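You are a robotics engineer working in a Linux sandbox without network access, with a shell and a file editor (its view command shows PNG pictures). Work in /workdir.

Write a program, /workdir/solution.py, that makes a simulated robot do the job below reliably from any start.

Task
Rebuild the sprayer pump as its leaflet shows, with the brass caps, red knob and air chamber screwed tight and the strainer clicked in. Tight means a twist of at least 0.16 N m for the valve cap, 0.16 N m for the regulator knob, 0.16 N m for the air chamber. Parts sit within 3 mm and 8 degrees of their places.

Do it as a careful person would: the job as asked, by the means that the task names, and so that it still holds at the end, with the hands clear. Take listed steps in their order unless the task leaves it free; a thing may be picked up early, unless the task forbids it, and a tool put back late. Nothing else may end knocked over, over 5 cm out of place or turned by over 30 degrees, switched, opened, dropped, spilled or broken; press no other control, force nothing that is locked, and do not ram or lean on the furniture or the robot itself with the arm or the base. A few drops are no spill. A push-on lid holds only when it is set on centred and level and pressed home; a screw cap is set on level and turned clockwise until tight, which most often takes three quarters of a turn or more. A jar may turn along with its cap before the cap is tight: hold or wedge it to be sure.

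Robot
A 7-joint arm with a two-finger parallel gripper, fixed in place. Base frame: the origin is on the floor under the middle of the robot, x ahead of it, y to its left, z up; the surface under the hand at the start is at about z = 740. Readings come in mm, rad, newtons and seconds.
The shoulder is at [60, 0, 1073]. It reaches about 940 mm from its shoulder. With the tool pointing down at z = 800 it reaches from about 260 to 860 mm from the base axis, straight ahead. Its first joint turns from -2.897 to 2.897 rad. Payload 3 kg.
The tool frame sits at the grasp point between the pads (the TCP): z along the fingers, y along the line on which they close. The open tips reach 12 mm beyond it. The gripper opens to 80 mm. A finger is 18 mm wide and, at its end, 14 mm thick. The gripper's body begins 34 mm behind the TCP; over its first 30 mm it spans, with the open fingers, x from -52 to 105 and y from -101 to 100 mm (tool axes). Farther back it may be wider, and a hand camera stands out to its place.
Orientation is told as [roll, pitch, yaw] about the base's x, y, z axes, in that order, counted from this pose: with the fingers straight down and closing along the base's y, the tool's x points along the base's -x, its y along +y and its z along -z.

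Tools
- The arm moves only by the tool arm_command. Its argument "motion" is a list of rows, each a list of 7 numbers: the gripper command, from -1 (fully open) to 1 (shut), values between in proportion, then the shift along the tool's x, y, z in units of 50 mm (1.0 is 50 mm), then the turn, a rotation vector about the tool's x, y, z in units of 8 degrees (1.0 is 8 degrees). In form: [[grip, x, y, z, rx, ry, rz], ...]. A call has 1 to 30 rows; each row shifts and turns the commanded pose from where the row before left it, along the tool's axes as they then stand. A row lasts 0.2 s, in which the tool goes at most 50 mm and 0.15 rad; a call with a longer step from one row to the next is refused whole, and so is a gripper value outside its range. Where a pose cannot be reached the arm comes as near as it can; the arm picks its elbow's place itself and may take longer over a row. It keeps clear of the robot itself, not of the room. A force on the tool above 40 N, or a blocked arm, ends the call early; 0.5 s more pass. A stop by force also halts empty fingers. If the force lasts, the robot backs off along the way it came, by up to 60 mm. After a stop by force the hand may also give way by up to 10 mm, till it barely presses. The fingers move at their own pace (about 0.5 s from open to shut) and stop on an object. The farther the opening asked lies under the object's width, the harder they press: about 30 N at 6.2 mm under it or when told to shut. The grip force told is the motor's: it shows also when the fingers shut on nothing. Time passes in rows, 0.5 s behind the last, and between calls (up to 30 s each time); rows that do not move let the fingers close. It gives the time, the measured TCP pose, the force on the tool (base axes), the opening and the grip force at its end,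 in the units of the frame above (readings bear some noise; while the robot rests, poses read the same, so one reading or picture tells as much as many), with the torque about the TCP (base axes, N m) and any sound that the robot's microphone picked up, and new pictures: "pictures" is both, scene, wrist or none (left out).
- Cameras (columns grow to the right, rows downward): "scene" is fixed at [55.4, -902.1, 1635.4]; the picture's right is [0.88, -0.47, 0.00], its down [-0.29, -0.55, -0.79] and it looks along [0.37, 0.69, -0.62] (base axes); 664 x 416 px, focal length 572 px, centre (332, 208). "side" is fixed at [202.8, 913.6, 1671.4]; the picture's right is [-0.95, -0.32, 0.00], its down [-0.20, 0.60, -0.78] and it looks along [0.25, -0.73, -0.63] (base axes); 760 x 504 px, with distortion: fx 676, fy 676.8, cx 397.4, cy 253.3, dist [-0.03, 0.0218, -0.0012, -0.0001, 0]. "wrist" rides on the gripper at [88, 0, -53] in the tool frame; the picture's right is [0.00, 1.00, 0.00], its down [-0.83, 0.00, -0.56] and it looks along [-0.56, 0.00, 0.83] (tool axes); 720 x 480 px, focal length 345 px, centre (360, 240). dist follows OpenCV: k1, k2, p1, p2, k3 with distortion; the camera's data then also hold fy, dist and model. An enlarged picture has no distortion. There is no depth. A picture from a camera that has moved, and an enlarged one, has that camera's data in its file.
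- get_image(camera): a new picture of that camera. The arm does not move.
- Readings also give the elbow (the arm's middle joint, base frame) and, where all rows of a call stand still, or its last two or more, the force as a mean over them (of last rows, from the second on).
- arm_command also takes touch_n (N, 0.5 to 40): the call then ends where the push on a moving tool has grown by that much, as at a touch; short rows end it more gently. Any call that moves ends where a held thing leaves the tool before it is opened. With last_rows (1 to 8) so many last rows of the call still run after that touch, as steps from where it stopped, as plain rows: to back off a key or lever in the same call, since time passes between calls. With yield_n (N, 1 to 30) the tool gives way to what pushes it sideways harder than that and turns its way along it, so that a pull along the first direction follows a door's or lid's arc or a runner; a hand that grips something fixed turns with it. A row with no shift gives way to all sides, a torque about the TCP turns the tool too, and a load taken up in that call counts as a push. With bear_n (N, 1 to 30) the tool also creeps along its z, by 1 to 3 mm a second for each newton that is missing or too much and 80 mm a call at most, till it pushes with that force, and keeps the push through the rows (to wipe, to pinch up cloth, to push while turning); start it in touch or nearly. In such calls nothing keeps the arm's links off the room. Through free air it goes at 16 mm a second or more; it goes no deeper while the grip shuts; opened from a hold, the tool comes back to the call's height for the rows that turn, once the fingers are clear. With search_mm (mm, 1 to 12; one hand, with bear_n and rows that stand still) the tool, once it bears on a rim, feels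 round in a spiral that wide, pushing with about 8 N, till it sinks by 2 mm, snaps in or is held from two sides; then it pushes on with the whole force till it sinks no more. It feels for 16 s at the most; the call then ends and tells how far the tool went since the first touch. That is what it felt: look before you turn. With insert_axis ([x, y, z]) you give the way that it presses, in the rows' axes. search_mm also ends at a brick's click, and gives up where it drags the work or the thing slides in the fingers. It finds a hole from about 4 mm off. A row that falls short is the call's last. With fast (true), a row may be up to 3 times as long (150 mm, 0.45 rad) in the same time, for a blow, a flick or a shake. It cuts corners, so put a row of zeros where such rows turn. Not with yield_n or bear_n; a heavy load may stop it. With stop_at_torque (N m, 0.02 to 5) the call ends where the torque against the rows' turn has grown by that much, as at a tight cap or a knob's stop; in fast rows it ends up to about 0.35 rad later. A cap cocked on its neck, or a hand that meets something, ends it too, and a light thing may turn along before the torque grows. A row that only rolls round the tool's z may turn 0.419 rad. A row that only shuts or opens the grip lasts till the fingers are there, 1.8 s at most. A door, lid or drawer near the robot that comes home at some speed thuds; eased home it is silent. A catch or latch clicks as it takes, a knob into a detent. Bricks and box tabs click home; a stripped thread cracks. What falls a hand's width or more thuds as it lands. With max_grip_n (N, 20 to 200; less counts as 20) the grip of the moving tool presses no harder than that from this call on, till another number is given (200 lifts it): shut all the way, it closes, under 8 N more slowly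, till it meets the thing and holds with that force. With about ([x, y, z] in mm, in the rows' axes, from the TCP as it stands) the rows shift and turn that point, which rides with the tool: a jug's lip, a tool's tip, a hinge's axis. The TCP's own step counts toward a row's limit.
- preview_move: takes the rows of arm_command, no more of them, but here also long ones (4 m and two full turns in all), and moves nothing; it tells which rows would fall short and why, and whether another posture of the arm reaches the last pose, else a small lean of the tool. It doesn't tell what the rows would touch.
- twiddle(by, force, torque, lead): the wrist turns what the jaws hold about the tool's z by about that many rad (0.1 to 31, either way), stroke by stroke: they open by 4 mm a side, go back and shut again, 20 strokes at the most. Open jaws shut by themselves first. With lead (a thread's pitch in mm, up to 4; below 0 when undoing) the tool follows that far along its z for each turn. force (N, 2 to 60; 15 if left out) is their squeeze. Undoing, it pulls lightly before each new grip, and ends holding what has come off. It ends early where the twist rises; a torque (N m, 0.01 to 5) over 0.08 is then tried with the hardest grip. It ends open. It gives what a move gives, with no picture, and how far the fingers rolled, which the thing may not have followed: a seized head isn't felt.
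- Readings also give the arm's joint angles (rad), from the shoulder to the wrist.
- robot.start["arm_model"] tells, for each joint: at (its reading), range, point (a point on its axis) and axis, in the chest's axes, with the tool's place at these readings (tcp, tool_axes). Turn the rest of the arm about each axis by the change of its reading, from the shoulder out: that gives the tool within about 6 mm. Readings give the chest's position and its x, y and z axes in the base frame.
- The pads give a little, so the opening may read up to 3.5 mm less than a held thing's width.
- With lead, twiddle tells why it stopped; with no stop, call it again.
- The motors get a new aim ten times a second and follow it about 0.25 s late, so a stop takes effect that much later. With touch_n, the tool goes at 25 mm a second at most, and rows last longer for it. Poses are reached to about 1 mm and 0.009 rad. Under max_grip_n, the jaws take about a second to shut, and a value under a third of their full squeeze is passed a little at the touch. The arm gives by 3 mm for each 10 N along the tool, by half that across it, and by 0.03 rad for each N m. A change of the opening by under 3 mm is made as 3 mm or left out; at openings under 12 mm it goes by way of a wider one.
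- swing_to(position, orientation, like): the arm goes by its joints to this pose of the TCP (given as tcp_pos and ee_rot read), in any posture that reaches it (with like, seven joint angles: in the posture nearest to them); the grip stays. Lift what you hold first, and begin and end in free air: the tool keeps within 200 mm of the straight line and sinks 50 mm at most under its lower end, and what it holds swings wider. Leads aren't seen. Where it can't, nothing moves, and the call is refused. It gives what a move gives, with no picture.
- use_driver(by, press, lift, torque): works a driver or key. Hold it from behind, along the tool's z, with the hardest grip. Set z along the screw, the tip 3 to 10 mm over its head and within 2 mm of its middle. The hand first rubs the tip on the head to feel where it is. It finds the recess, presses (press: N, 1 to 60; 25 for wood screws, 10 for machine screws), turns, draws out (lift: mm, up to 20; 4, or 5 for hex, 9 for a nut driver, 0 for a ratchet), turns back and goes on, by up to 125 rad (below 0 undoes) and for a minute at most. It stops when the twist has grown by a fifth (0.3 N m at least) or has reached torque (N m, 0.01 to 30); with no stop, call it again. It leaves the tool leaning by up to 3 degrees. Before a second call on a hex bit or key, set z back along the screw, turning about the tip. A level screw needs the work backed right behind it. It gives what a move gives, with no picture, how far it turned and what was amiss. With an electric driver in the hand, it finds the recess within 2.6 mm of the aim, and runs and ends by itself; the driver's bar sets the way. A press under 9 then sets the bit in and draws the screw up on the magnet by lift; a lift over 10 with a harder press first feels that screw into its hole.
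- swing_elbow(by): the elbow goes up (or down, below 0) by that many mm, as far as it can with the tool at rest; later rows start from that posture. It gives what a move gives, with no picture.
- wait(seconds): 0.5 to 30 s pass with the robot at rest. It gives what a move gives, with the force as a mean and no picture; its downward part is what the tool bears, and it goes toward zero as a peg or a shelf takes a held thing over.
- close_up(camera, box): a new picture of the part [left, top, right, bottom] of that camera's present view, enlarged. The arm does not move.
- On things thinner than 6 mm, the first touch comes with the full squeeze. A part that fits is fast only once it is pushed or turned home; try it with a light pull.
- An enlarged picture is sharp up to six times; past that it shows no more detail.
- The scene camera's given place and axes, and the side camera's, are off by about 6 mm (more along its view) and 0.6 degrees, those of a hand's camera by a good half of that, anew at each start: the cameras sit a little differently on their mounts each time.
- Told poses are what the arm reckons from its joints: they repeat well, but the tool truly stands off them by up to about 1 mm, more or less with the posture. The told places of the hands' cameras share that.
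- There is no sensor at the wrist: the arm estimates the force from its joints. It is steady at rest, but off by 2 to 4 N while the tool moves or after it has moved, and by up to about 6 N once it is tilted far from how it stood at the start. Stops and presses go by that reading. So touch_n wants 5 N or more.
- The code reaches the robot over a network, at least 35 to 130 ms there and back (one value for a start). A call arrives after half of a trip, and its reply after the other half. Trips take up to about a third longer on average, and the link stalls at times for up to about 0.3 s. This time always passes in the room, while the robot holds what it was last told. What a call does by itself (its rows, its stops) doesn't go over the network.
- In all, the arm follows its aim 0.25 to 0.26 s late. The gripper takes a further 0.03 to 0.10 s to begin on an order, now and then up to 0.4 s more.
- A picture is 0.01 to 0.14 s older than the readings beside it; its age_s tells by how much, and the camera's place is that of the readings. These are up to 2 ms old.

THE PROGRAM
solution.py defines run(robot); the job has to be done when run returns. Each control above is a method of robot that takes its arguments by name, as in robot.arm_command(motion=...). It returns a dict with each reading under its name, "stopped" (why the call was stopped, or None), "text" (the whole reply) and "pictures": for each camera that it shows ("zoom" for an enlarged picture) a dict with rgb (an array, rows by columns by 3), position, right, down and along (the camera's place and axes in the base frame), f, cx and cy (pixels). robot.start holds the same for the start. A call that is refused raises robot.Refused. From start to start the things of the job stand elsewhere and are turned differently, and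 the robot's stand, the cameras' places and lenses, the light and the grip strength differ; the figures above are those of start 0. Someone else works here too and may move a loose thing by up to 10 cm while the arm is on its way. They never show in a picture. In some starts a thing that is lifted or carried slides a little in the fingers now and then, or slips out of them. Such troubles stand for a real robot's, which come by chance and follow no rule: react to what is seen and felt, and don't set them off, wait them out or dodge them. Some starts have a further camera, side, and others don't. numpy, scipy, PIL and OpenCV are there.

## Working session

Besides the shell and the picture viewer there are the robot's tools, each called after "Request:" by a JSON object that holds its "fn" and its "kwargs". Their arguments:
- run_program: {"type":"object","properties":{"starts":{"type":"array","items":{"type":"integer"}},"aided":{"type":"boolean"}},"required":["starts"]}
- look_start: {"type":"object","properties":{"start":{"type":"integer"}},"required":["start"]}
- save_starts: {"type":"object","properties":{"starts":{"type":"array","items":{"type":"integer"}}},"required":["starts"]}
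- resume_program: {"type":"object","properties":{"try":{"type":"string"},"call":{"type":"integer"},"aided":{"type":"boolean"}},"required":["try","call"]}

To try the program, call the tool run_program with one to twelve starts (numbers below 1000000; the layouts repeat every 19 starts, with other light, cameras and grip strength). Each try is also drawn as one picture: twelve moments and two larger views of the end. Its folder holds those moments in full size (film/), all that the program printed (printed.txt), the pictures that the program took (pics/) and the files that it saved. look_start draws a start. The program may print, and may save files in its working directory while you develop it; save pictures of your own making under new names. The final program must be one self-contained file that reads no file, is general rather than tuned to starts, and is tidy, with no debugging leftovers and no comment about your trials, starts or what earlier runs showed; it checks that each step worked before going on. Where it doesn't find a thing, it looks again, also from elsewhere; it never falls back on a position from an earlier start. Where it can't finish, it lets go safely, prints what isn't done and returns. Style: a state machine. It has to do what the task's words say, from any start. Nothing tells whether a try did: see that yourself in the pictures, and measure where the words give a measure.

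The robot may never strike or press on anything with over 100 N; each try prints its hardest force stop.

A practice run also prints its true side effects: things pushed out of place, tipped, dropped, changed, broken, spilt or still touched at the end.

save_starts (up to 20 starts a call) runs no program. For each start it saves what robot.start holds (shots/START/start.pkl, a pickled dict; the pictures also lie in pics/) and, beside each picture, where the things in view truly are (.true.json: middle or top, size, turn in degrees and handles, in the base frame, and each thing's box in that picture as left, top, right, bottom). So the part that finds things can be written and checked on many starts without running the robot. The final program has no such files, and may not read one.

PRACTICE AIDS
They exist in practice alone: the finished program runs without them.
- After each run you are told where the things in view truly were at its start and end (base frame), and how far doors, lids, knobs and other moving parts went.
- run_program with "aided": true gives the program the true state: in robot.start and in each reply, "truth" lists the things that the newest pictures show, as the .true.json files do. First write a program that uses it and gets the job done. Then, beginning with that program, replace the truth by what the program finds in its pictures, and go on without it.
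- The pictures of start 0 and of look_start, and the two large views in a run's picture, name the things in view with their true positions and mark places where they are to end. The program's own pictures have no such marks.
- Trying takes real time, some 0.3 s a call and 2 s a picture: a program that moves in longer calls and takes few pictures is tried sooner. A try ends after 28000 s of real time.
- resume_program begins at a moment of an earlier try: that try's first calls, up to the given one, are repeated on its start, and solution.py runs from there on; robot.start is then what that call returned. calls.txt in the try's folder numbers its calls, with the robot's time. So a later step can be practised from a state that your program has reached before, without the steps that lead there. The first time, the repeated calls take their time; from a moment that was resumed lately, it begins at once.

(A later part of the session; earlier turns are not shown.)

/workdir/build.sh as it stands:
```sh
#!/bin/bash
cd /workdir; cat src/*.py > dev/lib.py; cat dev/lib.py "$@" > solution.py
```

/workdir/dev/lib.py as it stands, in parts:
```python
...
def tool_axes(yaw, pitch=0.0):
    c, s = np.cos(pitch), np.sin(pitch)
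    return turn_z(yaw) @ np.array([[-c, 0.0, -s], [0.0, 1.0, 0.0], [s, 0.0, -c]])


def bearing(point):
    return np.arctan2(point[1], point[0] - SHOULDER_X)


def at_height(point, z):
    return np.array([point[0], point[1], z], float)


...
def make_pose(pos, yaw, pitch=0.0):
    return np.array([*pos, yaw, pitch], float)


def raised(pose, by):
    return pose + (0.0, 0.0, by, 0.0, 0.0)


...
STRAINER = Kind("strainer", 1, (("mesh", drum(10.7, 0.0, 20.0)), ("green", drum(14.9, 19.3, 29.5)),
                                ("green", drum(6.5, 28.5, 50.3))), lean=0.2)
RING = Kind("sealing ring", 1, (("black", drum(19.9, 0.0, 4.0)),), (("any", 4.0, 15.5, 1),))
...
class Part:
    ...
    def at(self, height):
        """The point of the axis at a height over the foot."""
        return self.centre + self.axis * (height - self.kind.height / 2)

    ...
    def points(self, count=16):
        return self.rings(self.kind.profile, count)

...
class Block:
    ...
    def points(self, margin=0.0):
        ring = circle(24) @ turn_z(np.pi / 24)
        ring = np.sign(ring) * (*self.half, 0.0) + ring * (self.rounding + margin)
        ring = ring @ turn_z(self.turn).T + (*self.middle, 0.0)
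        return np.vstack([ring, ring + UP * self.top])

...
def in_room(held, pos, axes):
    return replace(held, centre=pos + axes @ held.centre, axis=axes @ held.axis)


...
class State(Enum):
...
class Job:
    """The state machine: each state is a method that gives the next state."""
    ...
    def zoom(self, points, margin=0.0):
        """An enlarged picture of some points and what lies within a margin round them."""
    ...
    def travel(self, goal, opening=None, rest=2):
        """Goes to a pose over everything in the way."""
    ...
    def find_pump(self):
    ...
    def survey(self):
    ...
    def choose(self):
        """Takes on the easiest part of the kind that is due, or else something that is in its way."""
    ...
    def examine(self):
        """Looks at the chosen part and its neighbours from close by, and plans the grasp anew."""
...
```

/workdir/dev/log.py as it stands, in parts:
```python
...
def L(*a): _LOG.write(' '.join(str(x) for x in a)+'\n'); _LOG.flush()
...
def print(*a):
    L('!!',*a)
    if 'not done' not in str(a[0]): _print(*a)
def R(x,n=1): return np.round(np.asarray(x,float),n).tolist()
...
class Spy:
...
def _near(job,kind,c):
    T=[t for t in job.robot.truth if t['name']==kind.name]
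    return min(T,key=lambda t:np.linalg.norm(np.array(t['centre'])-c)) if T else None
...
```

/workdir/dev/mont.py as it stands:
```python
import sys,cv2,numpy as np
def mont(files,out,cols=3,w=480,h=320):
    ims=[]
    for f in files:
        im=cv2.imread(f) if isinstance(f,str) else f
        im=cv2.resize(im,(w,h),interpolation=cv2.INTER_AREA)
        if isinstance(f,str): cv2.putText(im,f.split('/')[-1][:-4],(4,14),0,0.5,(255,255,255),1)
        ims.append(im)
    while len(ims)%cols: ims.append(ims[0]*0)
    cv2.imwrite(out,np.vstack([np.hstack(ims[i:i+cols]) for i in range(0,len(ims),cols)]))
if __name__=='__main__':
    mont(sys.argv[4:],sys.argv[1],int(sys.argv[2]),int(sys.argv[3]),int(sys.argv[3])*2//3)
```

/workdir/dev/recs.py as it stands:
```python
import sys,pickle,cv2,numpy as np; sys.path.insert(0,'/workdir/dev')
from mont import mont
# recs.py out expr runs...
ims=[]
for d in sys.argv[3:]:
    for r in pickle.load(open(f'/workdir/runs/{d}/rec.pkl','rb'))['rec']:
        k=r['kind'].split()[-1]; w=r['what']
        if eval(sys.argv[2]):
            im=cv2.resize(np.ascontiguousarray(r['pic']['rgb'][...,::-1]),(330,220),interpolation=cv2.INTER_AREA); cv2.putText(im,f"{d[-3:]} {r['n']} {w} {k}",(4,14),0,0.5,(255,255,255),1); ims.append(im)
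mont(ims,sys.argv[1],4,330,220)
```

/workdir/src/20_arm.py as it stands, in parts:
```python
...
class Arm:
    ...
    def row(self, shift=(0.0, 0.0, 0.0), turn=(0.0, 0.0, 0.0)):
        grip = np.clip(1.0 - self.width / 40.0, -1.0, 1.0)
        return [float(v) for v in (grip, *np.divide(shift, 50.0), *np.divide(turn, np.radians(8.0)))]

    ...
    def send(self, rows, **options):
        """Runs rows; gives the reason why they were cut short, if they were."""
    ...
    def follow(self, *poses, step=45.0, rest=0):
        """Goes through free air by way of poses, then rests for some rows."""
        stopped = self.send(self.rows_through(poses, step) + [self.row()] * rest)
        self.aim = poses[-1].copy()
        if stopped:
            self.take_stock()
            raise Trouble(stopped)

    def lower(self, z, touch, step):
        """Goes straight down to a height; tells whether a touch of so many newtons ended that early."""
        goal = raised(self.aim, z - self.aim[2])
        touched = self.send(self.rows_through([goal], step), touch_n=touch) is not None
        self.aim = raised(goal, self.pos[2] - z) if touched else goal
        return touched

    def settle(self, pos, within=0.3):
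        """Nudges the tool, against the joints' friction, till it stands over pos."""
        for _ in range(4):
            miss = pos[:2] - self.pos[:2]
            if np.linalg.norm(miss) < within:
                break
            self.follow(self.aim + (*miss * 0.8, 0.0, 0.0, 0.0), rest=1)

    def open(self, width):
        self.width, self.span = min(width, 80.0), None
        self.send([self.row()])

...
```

View /workdir/pics/a.png

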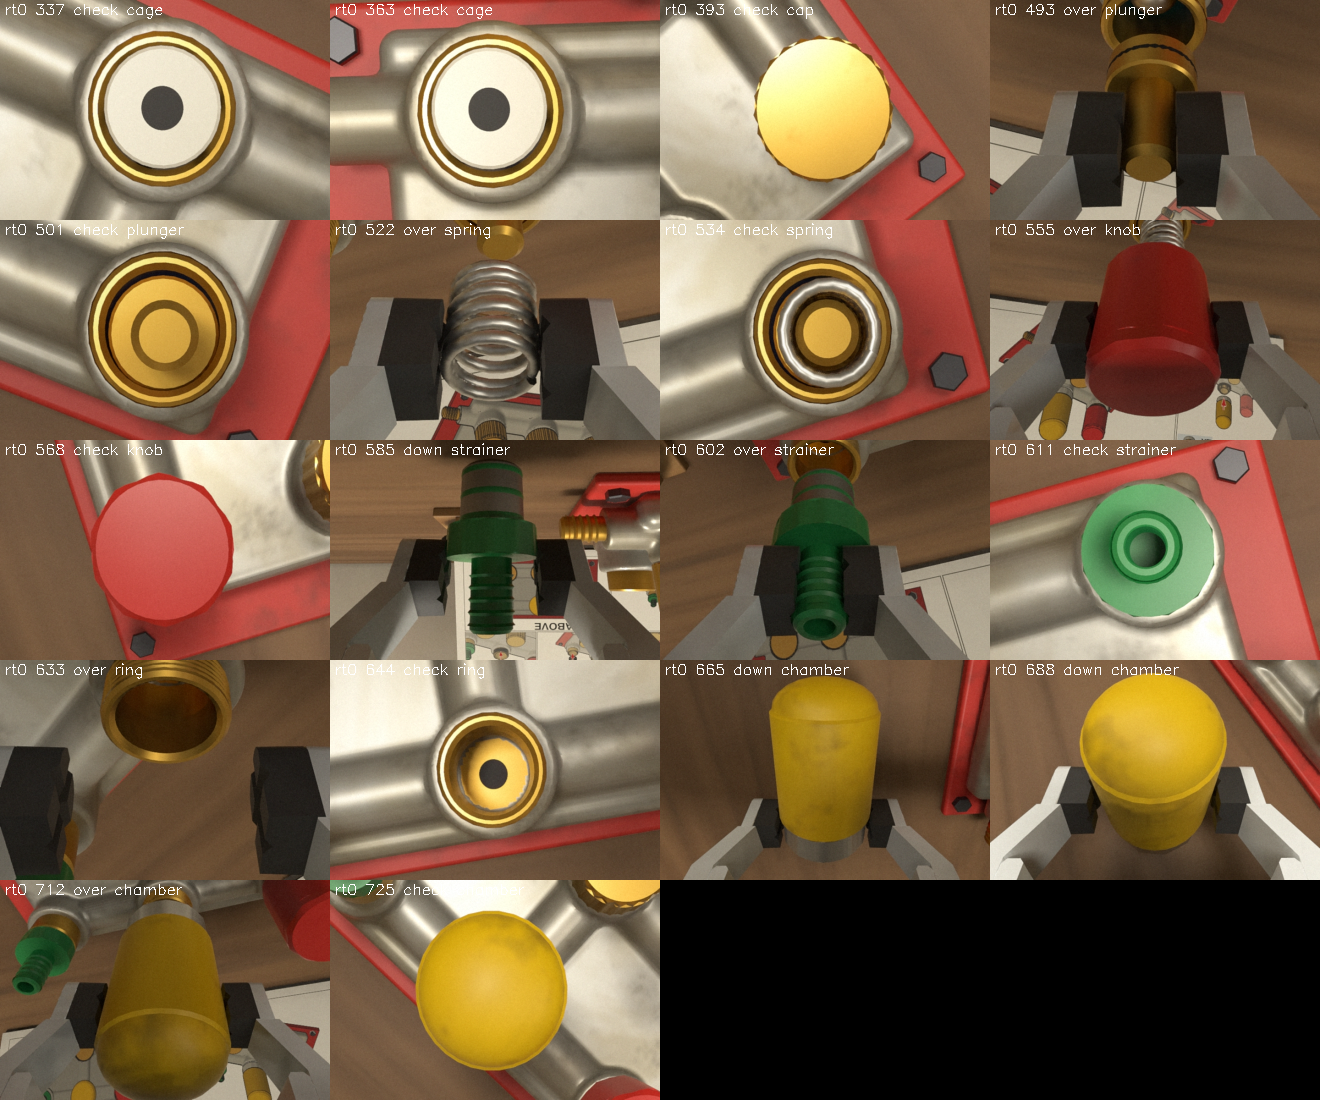

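```bash
cd /workdir && cat > /tmp/r.py <<'E'

def run(robot):
    job=Job(Spy(robot)); arm=job.arm; job.todo=[(RING,'chamber')]
    def keep(what,pts,m=10.):
        v=job.zoom(pts,m); _REC.append(dict(what=what,n=job.robot.n,kind='x',pic=v.picture))
        t=_near(job,RING,arm.pos); L(what,R(arm.pos),arm.opening,arm.reply['gripper_force'],R(arm.force),t and (t['centre'],t['tilt'],t['size']))
    try:
        job.find_pump(); job.survey(); job.choose(); job.examine()
        g,p=job.grasp,job.part; job.travel(raised(g.pose,25.),g.opening); pts=p.points()
        arm.follow(raised(g.pose,-1.),step=6.,rest=2); arm.settle(g.pose[:3]); keep('open',pts)
        for w in (39.,36.,33.,30.):
            arm.width=w; arm.send([arm.row()]*3); keep(f'w{w}',pts)
            arm.follow(raised(arm.aim,8.),step=4.,rest=2); keep(f'w{w}up',pts)
            arm.follow(raised(arm.aim,-8.),step=4.,rest=2)
        arm.open(50.); keep('rel',pts); arm.follow(raised(arm.aim,40.),step=10.)
        job.todo=[(STRAINER,'inlet')]; st=State.CHOOSE
        while st is not State.INSERT: st=getattr(job,st.name.lower())()
        rim=job.bench.pump.rim('inlet'); off=job.held.at(0.); yaw=bearing(rim); fl=job.bench.pump.origin[2]
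        pf=lambda h: make_pose(at_height(rim,fl+h)-tool_axes(yaw)@off,yaw)
        job.travel(pf(60.)); arm.follow(pf(49.),step=4.,rest=2); arm.settle(pf(49.)[:3],0.25)
        for i in range(22):
            arm.send([arm.row((0,0,1.5 if i>1 and i<12 else 1.5)),arm.row(),arm.row()])
            L(f'foot {arm.pos[2]-off[2]-fl:.1f}',R(arm.force),arm.opening)
            if arm.force[2]>28: break
        keep('str',in_room(job.held,arm.pos,arm.axes).points())
    except Exception: print(traceback.format_exc()[-900:])
    pickle.dump(dict(rec=_REC),open('rec.pkl','wb'))
E
./build.sh dev/log.py /tmp/r.py; grep -E "^60[0-9] " runs/013_start0/trace.txt | cut -c1-130
```

```text
600 1206.2 arm_command [578.3, -264.7, 811.9] [0.002, -0.002, -0.393] o12.0 F[1.5, -0.8, 0.8] T[0.14, 0.04, -0.07] j[-0.34, 0.52, 
601 1208.6 arm_command [698.5, -182.7, 843.3] [0.0, 0.002, -0.372] o12.0 F[-0.4, -1.2, 3.3] T[0.05, -0.26, -0.01] j[-0.19, 0.65, -
603 1210.3 arm_command [698.3, -182.8, 833.0] [0.0, 0.002, -0.374] o12.0 F[0.9, 0.2, 4.1] T[-0.15, -0.16, -0.18] j[-0.19, 0.66, -0
604 1211.3 arm_command [698.3, -182.9, 833.1] [0.0, 0.002, -0.374] o12.0 F[0.9, 0.1, 4.0] T[-0.15, -0.15, -0.16] j[-0.19, 0.66, -0
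605 1214.6 arm_command [699.0, -183.1, 827.5] [0.0, -0.005, -0.373] o12.0 F[1.0, -0.3, 2.9] T[0.01, -0.1, -0.24] j[-0.19, 0.67, -0
606 1215.5 arm_command [698.3, -182.7, 827.5] [0.0, 0.0, -0.374] o19.0 F[1.5, 0.1, 2.8] T[-0.04, -0.1, -0.03] j[-0.19, 0.67, -0.1,
607 1216.7 arm_command [698.3, -182.5, 854.3] [0.0, 0.0, -0.374] o19.0 F[0.8, -0.2, 1.0] T[0.0, -0.22, -0.09] j[-0.19, 0.62, -0.1,
608 1223.6 arm_command [581.2, -149.2, 864.1] [0.0, 0.001, 2.801] o19.0 F[0.7, -0.8, 1.9] T[0.17, 0.0, -0.18] j[-0.7, 0.34, 0.4, 2
609 1226.0 arm_command [657.1, -171.3, 864.0] [-0.002, 0.599, 2.862] o19.0 F[-0.9, -0.2, 0.9] T[-0.04, -0.3, 0.02] j[-0.18, 0.49, 
```

Request:
{"fn": "run_program", "kwargs": {"starts": [0], "aided": true}}

```text
start 0: the program ran to its end; ended at 176 s after 129 calls; force stops 0; side effects: pump strainer is still touched; picture: runs/014_start0/film.png
truly, at the start (base frame, mm): valve seat middle [767.0, -125.0, 744.0], turned 46.0 degrees; valve ball middle [550.0, 207.0, 748.0], turned 165.0 degrees; valve seat middle [826.0, 132.0, 744.0], turned 154.0 degrees; valve ball middle [587.0, 209.0, 748.0], turned -107.0 degrees; valve seat middle [747.0, -66.0, 744.0], turned 153.0 degrees; valve ball middle [572.0, 274.0, 748.0], turned -109.0 degrees; valve seat middle [775.0, 20.0, 744.0], turned -170.0 degrees; valve ball middle [541.0, 237.0, 748.0], turned -92.0 degrees; valve cage middle [421.0, 131.0, 751.0], turned 94.0 degrees; valve cage middle [700.0, 39.0, 751.0], turned 45.0 degrees; valve cage middle [410.0, -8.0, 751.0], turned -4.0 degrees; regulator plunger middle [779.0, 258.0, 754.0], turned -142.0 degrees; regulator spring middle [777.0, 125.0, 751.0], turned 44.0 degrees; sealing ring middle [680.0,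 -285.0, 757.0], turned -90.0 degrees; valve cap middle [491.0, -37.0, 751.0], turned -106.0 degrees; valve cap middle [774.0, -218.0, 751.0], turned -17.0 degrees
truly, at the end (base frame, mm): valve seat middle [767.0, -125.0, 744.0], turned 46.0 degrees; valve ball middle [550.0, 207.0, 748.0], turned 165.0 degrees; valve seat middle [826.0, 132.0, 744.0], turned 154.0 degrees; valve ball middle [587.0, 209.0, 748.0], turned -107.0 degrees; valve seat middle [747.0, -66.0, 744.0], turned 153.0 degrees; valve ball middle [572.0, 274.0, 748.0], turned -109.0 degrees; valve seat middle [775.0, 20.0, 744.0], turned -170.0 degrees; valve ball middle [541.0, 237.0, 748.0], turned -92.0 degrees; valve cage middle [421.0, 131.0, 751.0], turned 94.0 degrees; valve cage middle [700.0, 39.0, 751.0], turned 45.0 degrees; valve cage middle [410.0, -8.0, 751.0], turned -4.0 degrees; regulator plunger middle [779.0, 258.0, 754.0], turned -142.0 degrees; regulator spring middle [777.0, 125.0, 751.0], turned 44.0 degrees; sealing ring middle [681.0, -285.0, 757.0], turned -93.0 degrees; valve cap middle [491.0, -37.0, 751.0], turned -106.0 degrees; valve cap middle [774.0, -218.0, 751.0], turned -17.0 degrees
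```

```bash
cd /workdir && sed "s/, /,/g" runs/014_start0/log.txt | cut -c1-200; python dev/recs.py pics/a.png "k=='x'" 014_start0
```

```text
  #5 close_up None {'1.23 times; it has an f,cx and cy of its own': ''}
  #7 close_up None {'1.29 times; it has an f,cx and cy of its own': ''}
  #10 close_up None {'1.81 times; it has an f,cx and cy of its own': ''}
  #13 close_up None {'1.40 times; it has an f,cx and cy of its own': ''}
  #16 get_image None {'taken': ''}
  #18 get_image None {'taken': ''}
  #20 get_image None {'taken': ''}
  #23 get_image None {'taken': ''}
  #25 get_image None {'taken': ''}
  #27 get_image None {'taken': ''}
  #30 get_image None {'taken': ''}
  #31 close_up None {'3.00 times; it has an f,cx and cy of its own': ''}
  #36 close_up None {'2.96 times; it has an f,cx and cy of its own': ''}
open [680.0,-285.7,763.8] 52.0 0.1 [2.0,0.5,1.9] ([680.0,-285.0,757.0],0,[40.0,40.0,4.0])
  #38 close_up None {'2.96 times; it has an f,cx and cy of its own': ''}
w39.0 [680.0,-285.6,763.8] 39.3 1.0 [2.0,0.5,2.0] ([680.0,-285.0,757.0],0,[40.0,40.0,4.0])
  #40 close_up None {'3.08 times; it has an f,cx and cy of its own': ''}
w39.0up [680.5,-285.9,772.2] 39.3 0.8 [1.8,-0.7,-1.3] ([680.0,-285.0,765.0],0,[40.0,40.0,4.0])
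  #43 close_up None {'2.96 times; it has an f,cx and cy of its own': ''}
w36.0 [680.3,-285.5,764.4] 34.9 1.4 [0.6,-0.8,2.5] ([680.0,-285.0,757.0],0,[40.0,40.0,4.0])
  #45 close_up None {'3.06 times; it has an f,cx and cy of its own': ''}
w36.0up [680.5,-285.3,772.1] 34.3 0.1 [1.3,-0.9,0.1] ([681.0,-285.0,757.0],0,[40.0,40.0,4.0])
  #48 close_up None {'3.08 times; it has an f,cx and cy of its own': ''}
w33.0 [680.8,-285.5,772.0] 34.2 0.0 [-4.8,2.6,15.9] ([681.0,-285.0,757.0],0,[40.0,40.0,4.0])
  #50 close_up None {'3.06 times; it has an f,cx and cy of its own': ''}
w33.0up [680.8,-285.5,772.1] 34.3 0.1 [1.4,-0.9,0.8] ([681.0,-285.0,757.0],0,[40.0,40.0,4.0])
  #53 close_up None {'3.04 times; it has an f,cx and cy of its own': ''}
w30.0 [681.2,-285.9,771.9] 30.7 2.0 [-2.3,1.2,15.3] ([681.0,-285.0,757.0],0,[40.0,40.0,4.0])
  #55 close_up None {'3.08 times; it has an f,cx and cy of its own': ''}
w30.0up [680.4,-285.3,772.0] 30.2 0.0 [1.7,-1.2,1.2] ([681.0,-285.0,757.0],0,[40.0,40.0,4.0])
  #58 close_up None {'3.04 times; it has an f,cx and cy of its own': ''}
rel [681.1,-286.1,771.2] 50.2 0.0 [1.2,-0.4,2.0] ([681.0,-285.0,757.0],0,[40.0,40.0,4.0])
  #63 get_image None {'taken': ''}
  #64 close_up None {'2.44 times; it has an f,cx and cy of its own': ''}
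  #67 close_up None {'2.23 times; it has an f,cx and cy of its own': ''}
103s strainer #67 pre STAND at[556.2,-267.6,755.6] m0.78 yaw-0.2 p0.8 2view[-0.2,-0.1,1.2] 0.79 truthNone
  #80 close_up None {'2.08 times; it has an f,cx and cy of its own': ''}
119s strainer #79 down pos[547.3,-270.5,779.7] o28.6 F[1.0,0.0,2.0] fit[0.3,-0.0,-0.1] 0.68 truthNone
  #86 get_image None {'taken': ''}
  #87 close_up None {'3.22 times; it has an f,cx and cy of its own': ''}
  #90 close_up None {'2.64 times; it has an f,cx and cy of its own': ''}
132s strainer #90 pre FIT at[551.5,-266.9,765.2] m0.89 yaw0.1 p0.0 2view[-0.0,-0.1,1.1] 0.90 truthNone
foot 48.0 [0.0,0.2,0.7] 12.7
foot 46.6 [0.0,0.1,1.2] 12.7
foot 45.0 [-0.1,-0.1,1.4] 12.7
foot 44.7 [-0.8,-0.3,3.5] 12.5
foot 44.5 [-2.2,-0.2,7.6] 12.5
foot 40.2 [-0.5,-0.4,1.0] 12.5
foot 39.0 [-0.1,-0.5,0.9] 12.5
foot 37.5 [0.2,-0.4,1.4] 12.5
foot 36.1 [0.3,-0.3,2.0] 12.5
foot 34.5 [0.3,-0.3,2.3] 12.5
foot 32.9 [0.2,-0.4,2.2] 12.5
foot 31.4 [0.2,-0.5,2.2] 12.5
foot 30.0 [0.3,-0.2,2.2] 12.5
foot 28.4 [-0.2,-0.2,2.2] 12.5
foot 27.4 [-0.2,0.4,2.8] 12.5
foot 27.3 [-1.1,0.7,6.1] 12.5
foot 27.3 [-2.1,1.0,8.1] 12.5
foot 27.2 [-3.9,1.5,12.0] 12.5
foot 27.2 [-5.0,1.9,14.0] 12.5
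foot 27.1 [-6.7,2.4,17.9] 12.5
foot 27.1 [-7.7,2.7,19.9] 12.5
  #128 arm_command None {'heard': 'snap'}
foot 26.1 [-10.4,3.2,22.6] 12.5
  #129 close_up None {'2.18 times; it has an f,cx and cy of its own': ''}
str [698.0,-183.0,809.3] 12.5 22.1 [-10.4,3.2,22.6] ([681.0,-285.0,757.0],0,[40.0,40.0,4.0])
```

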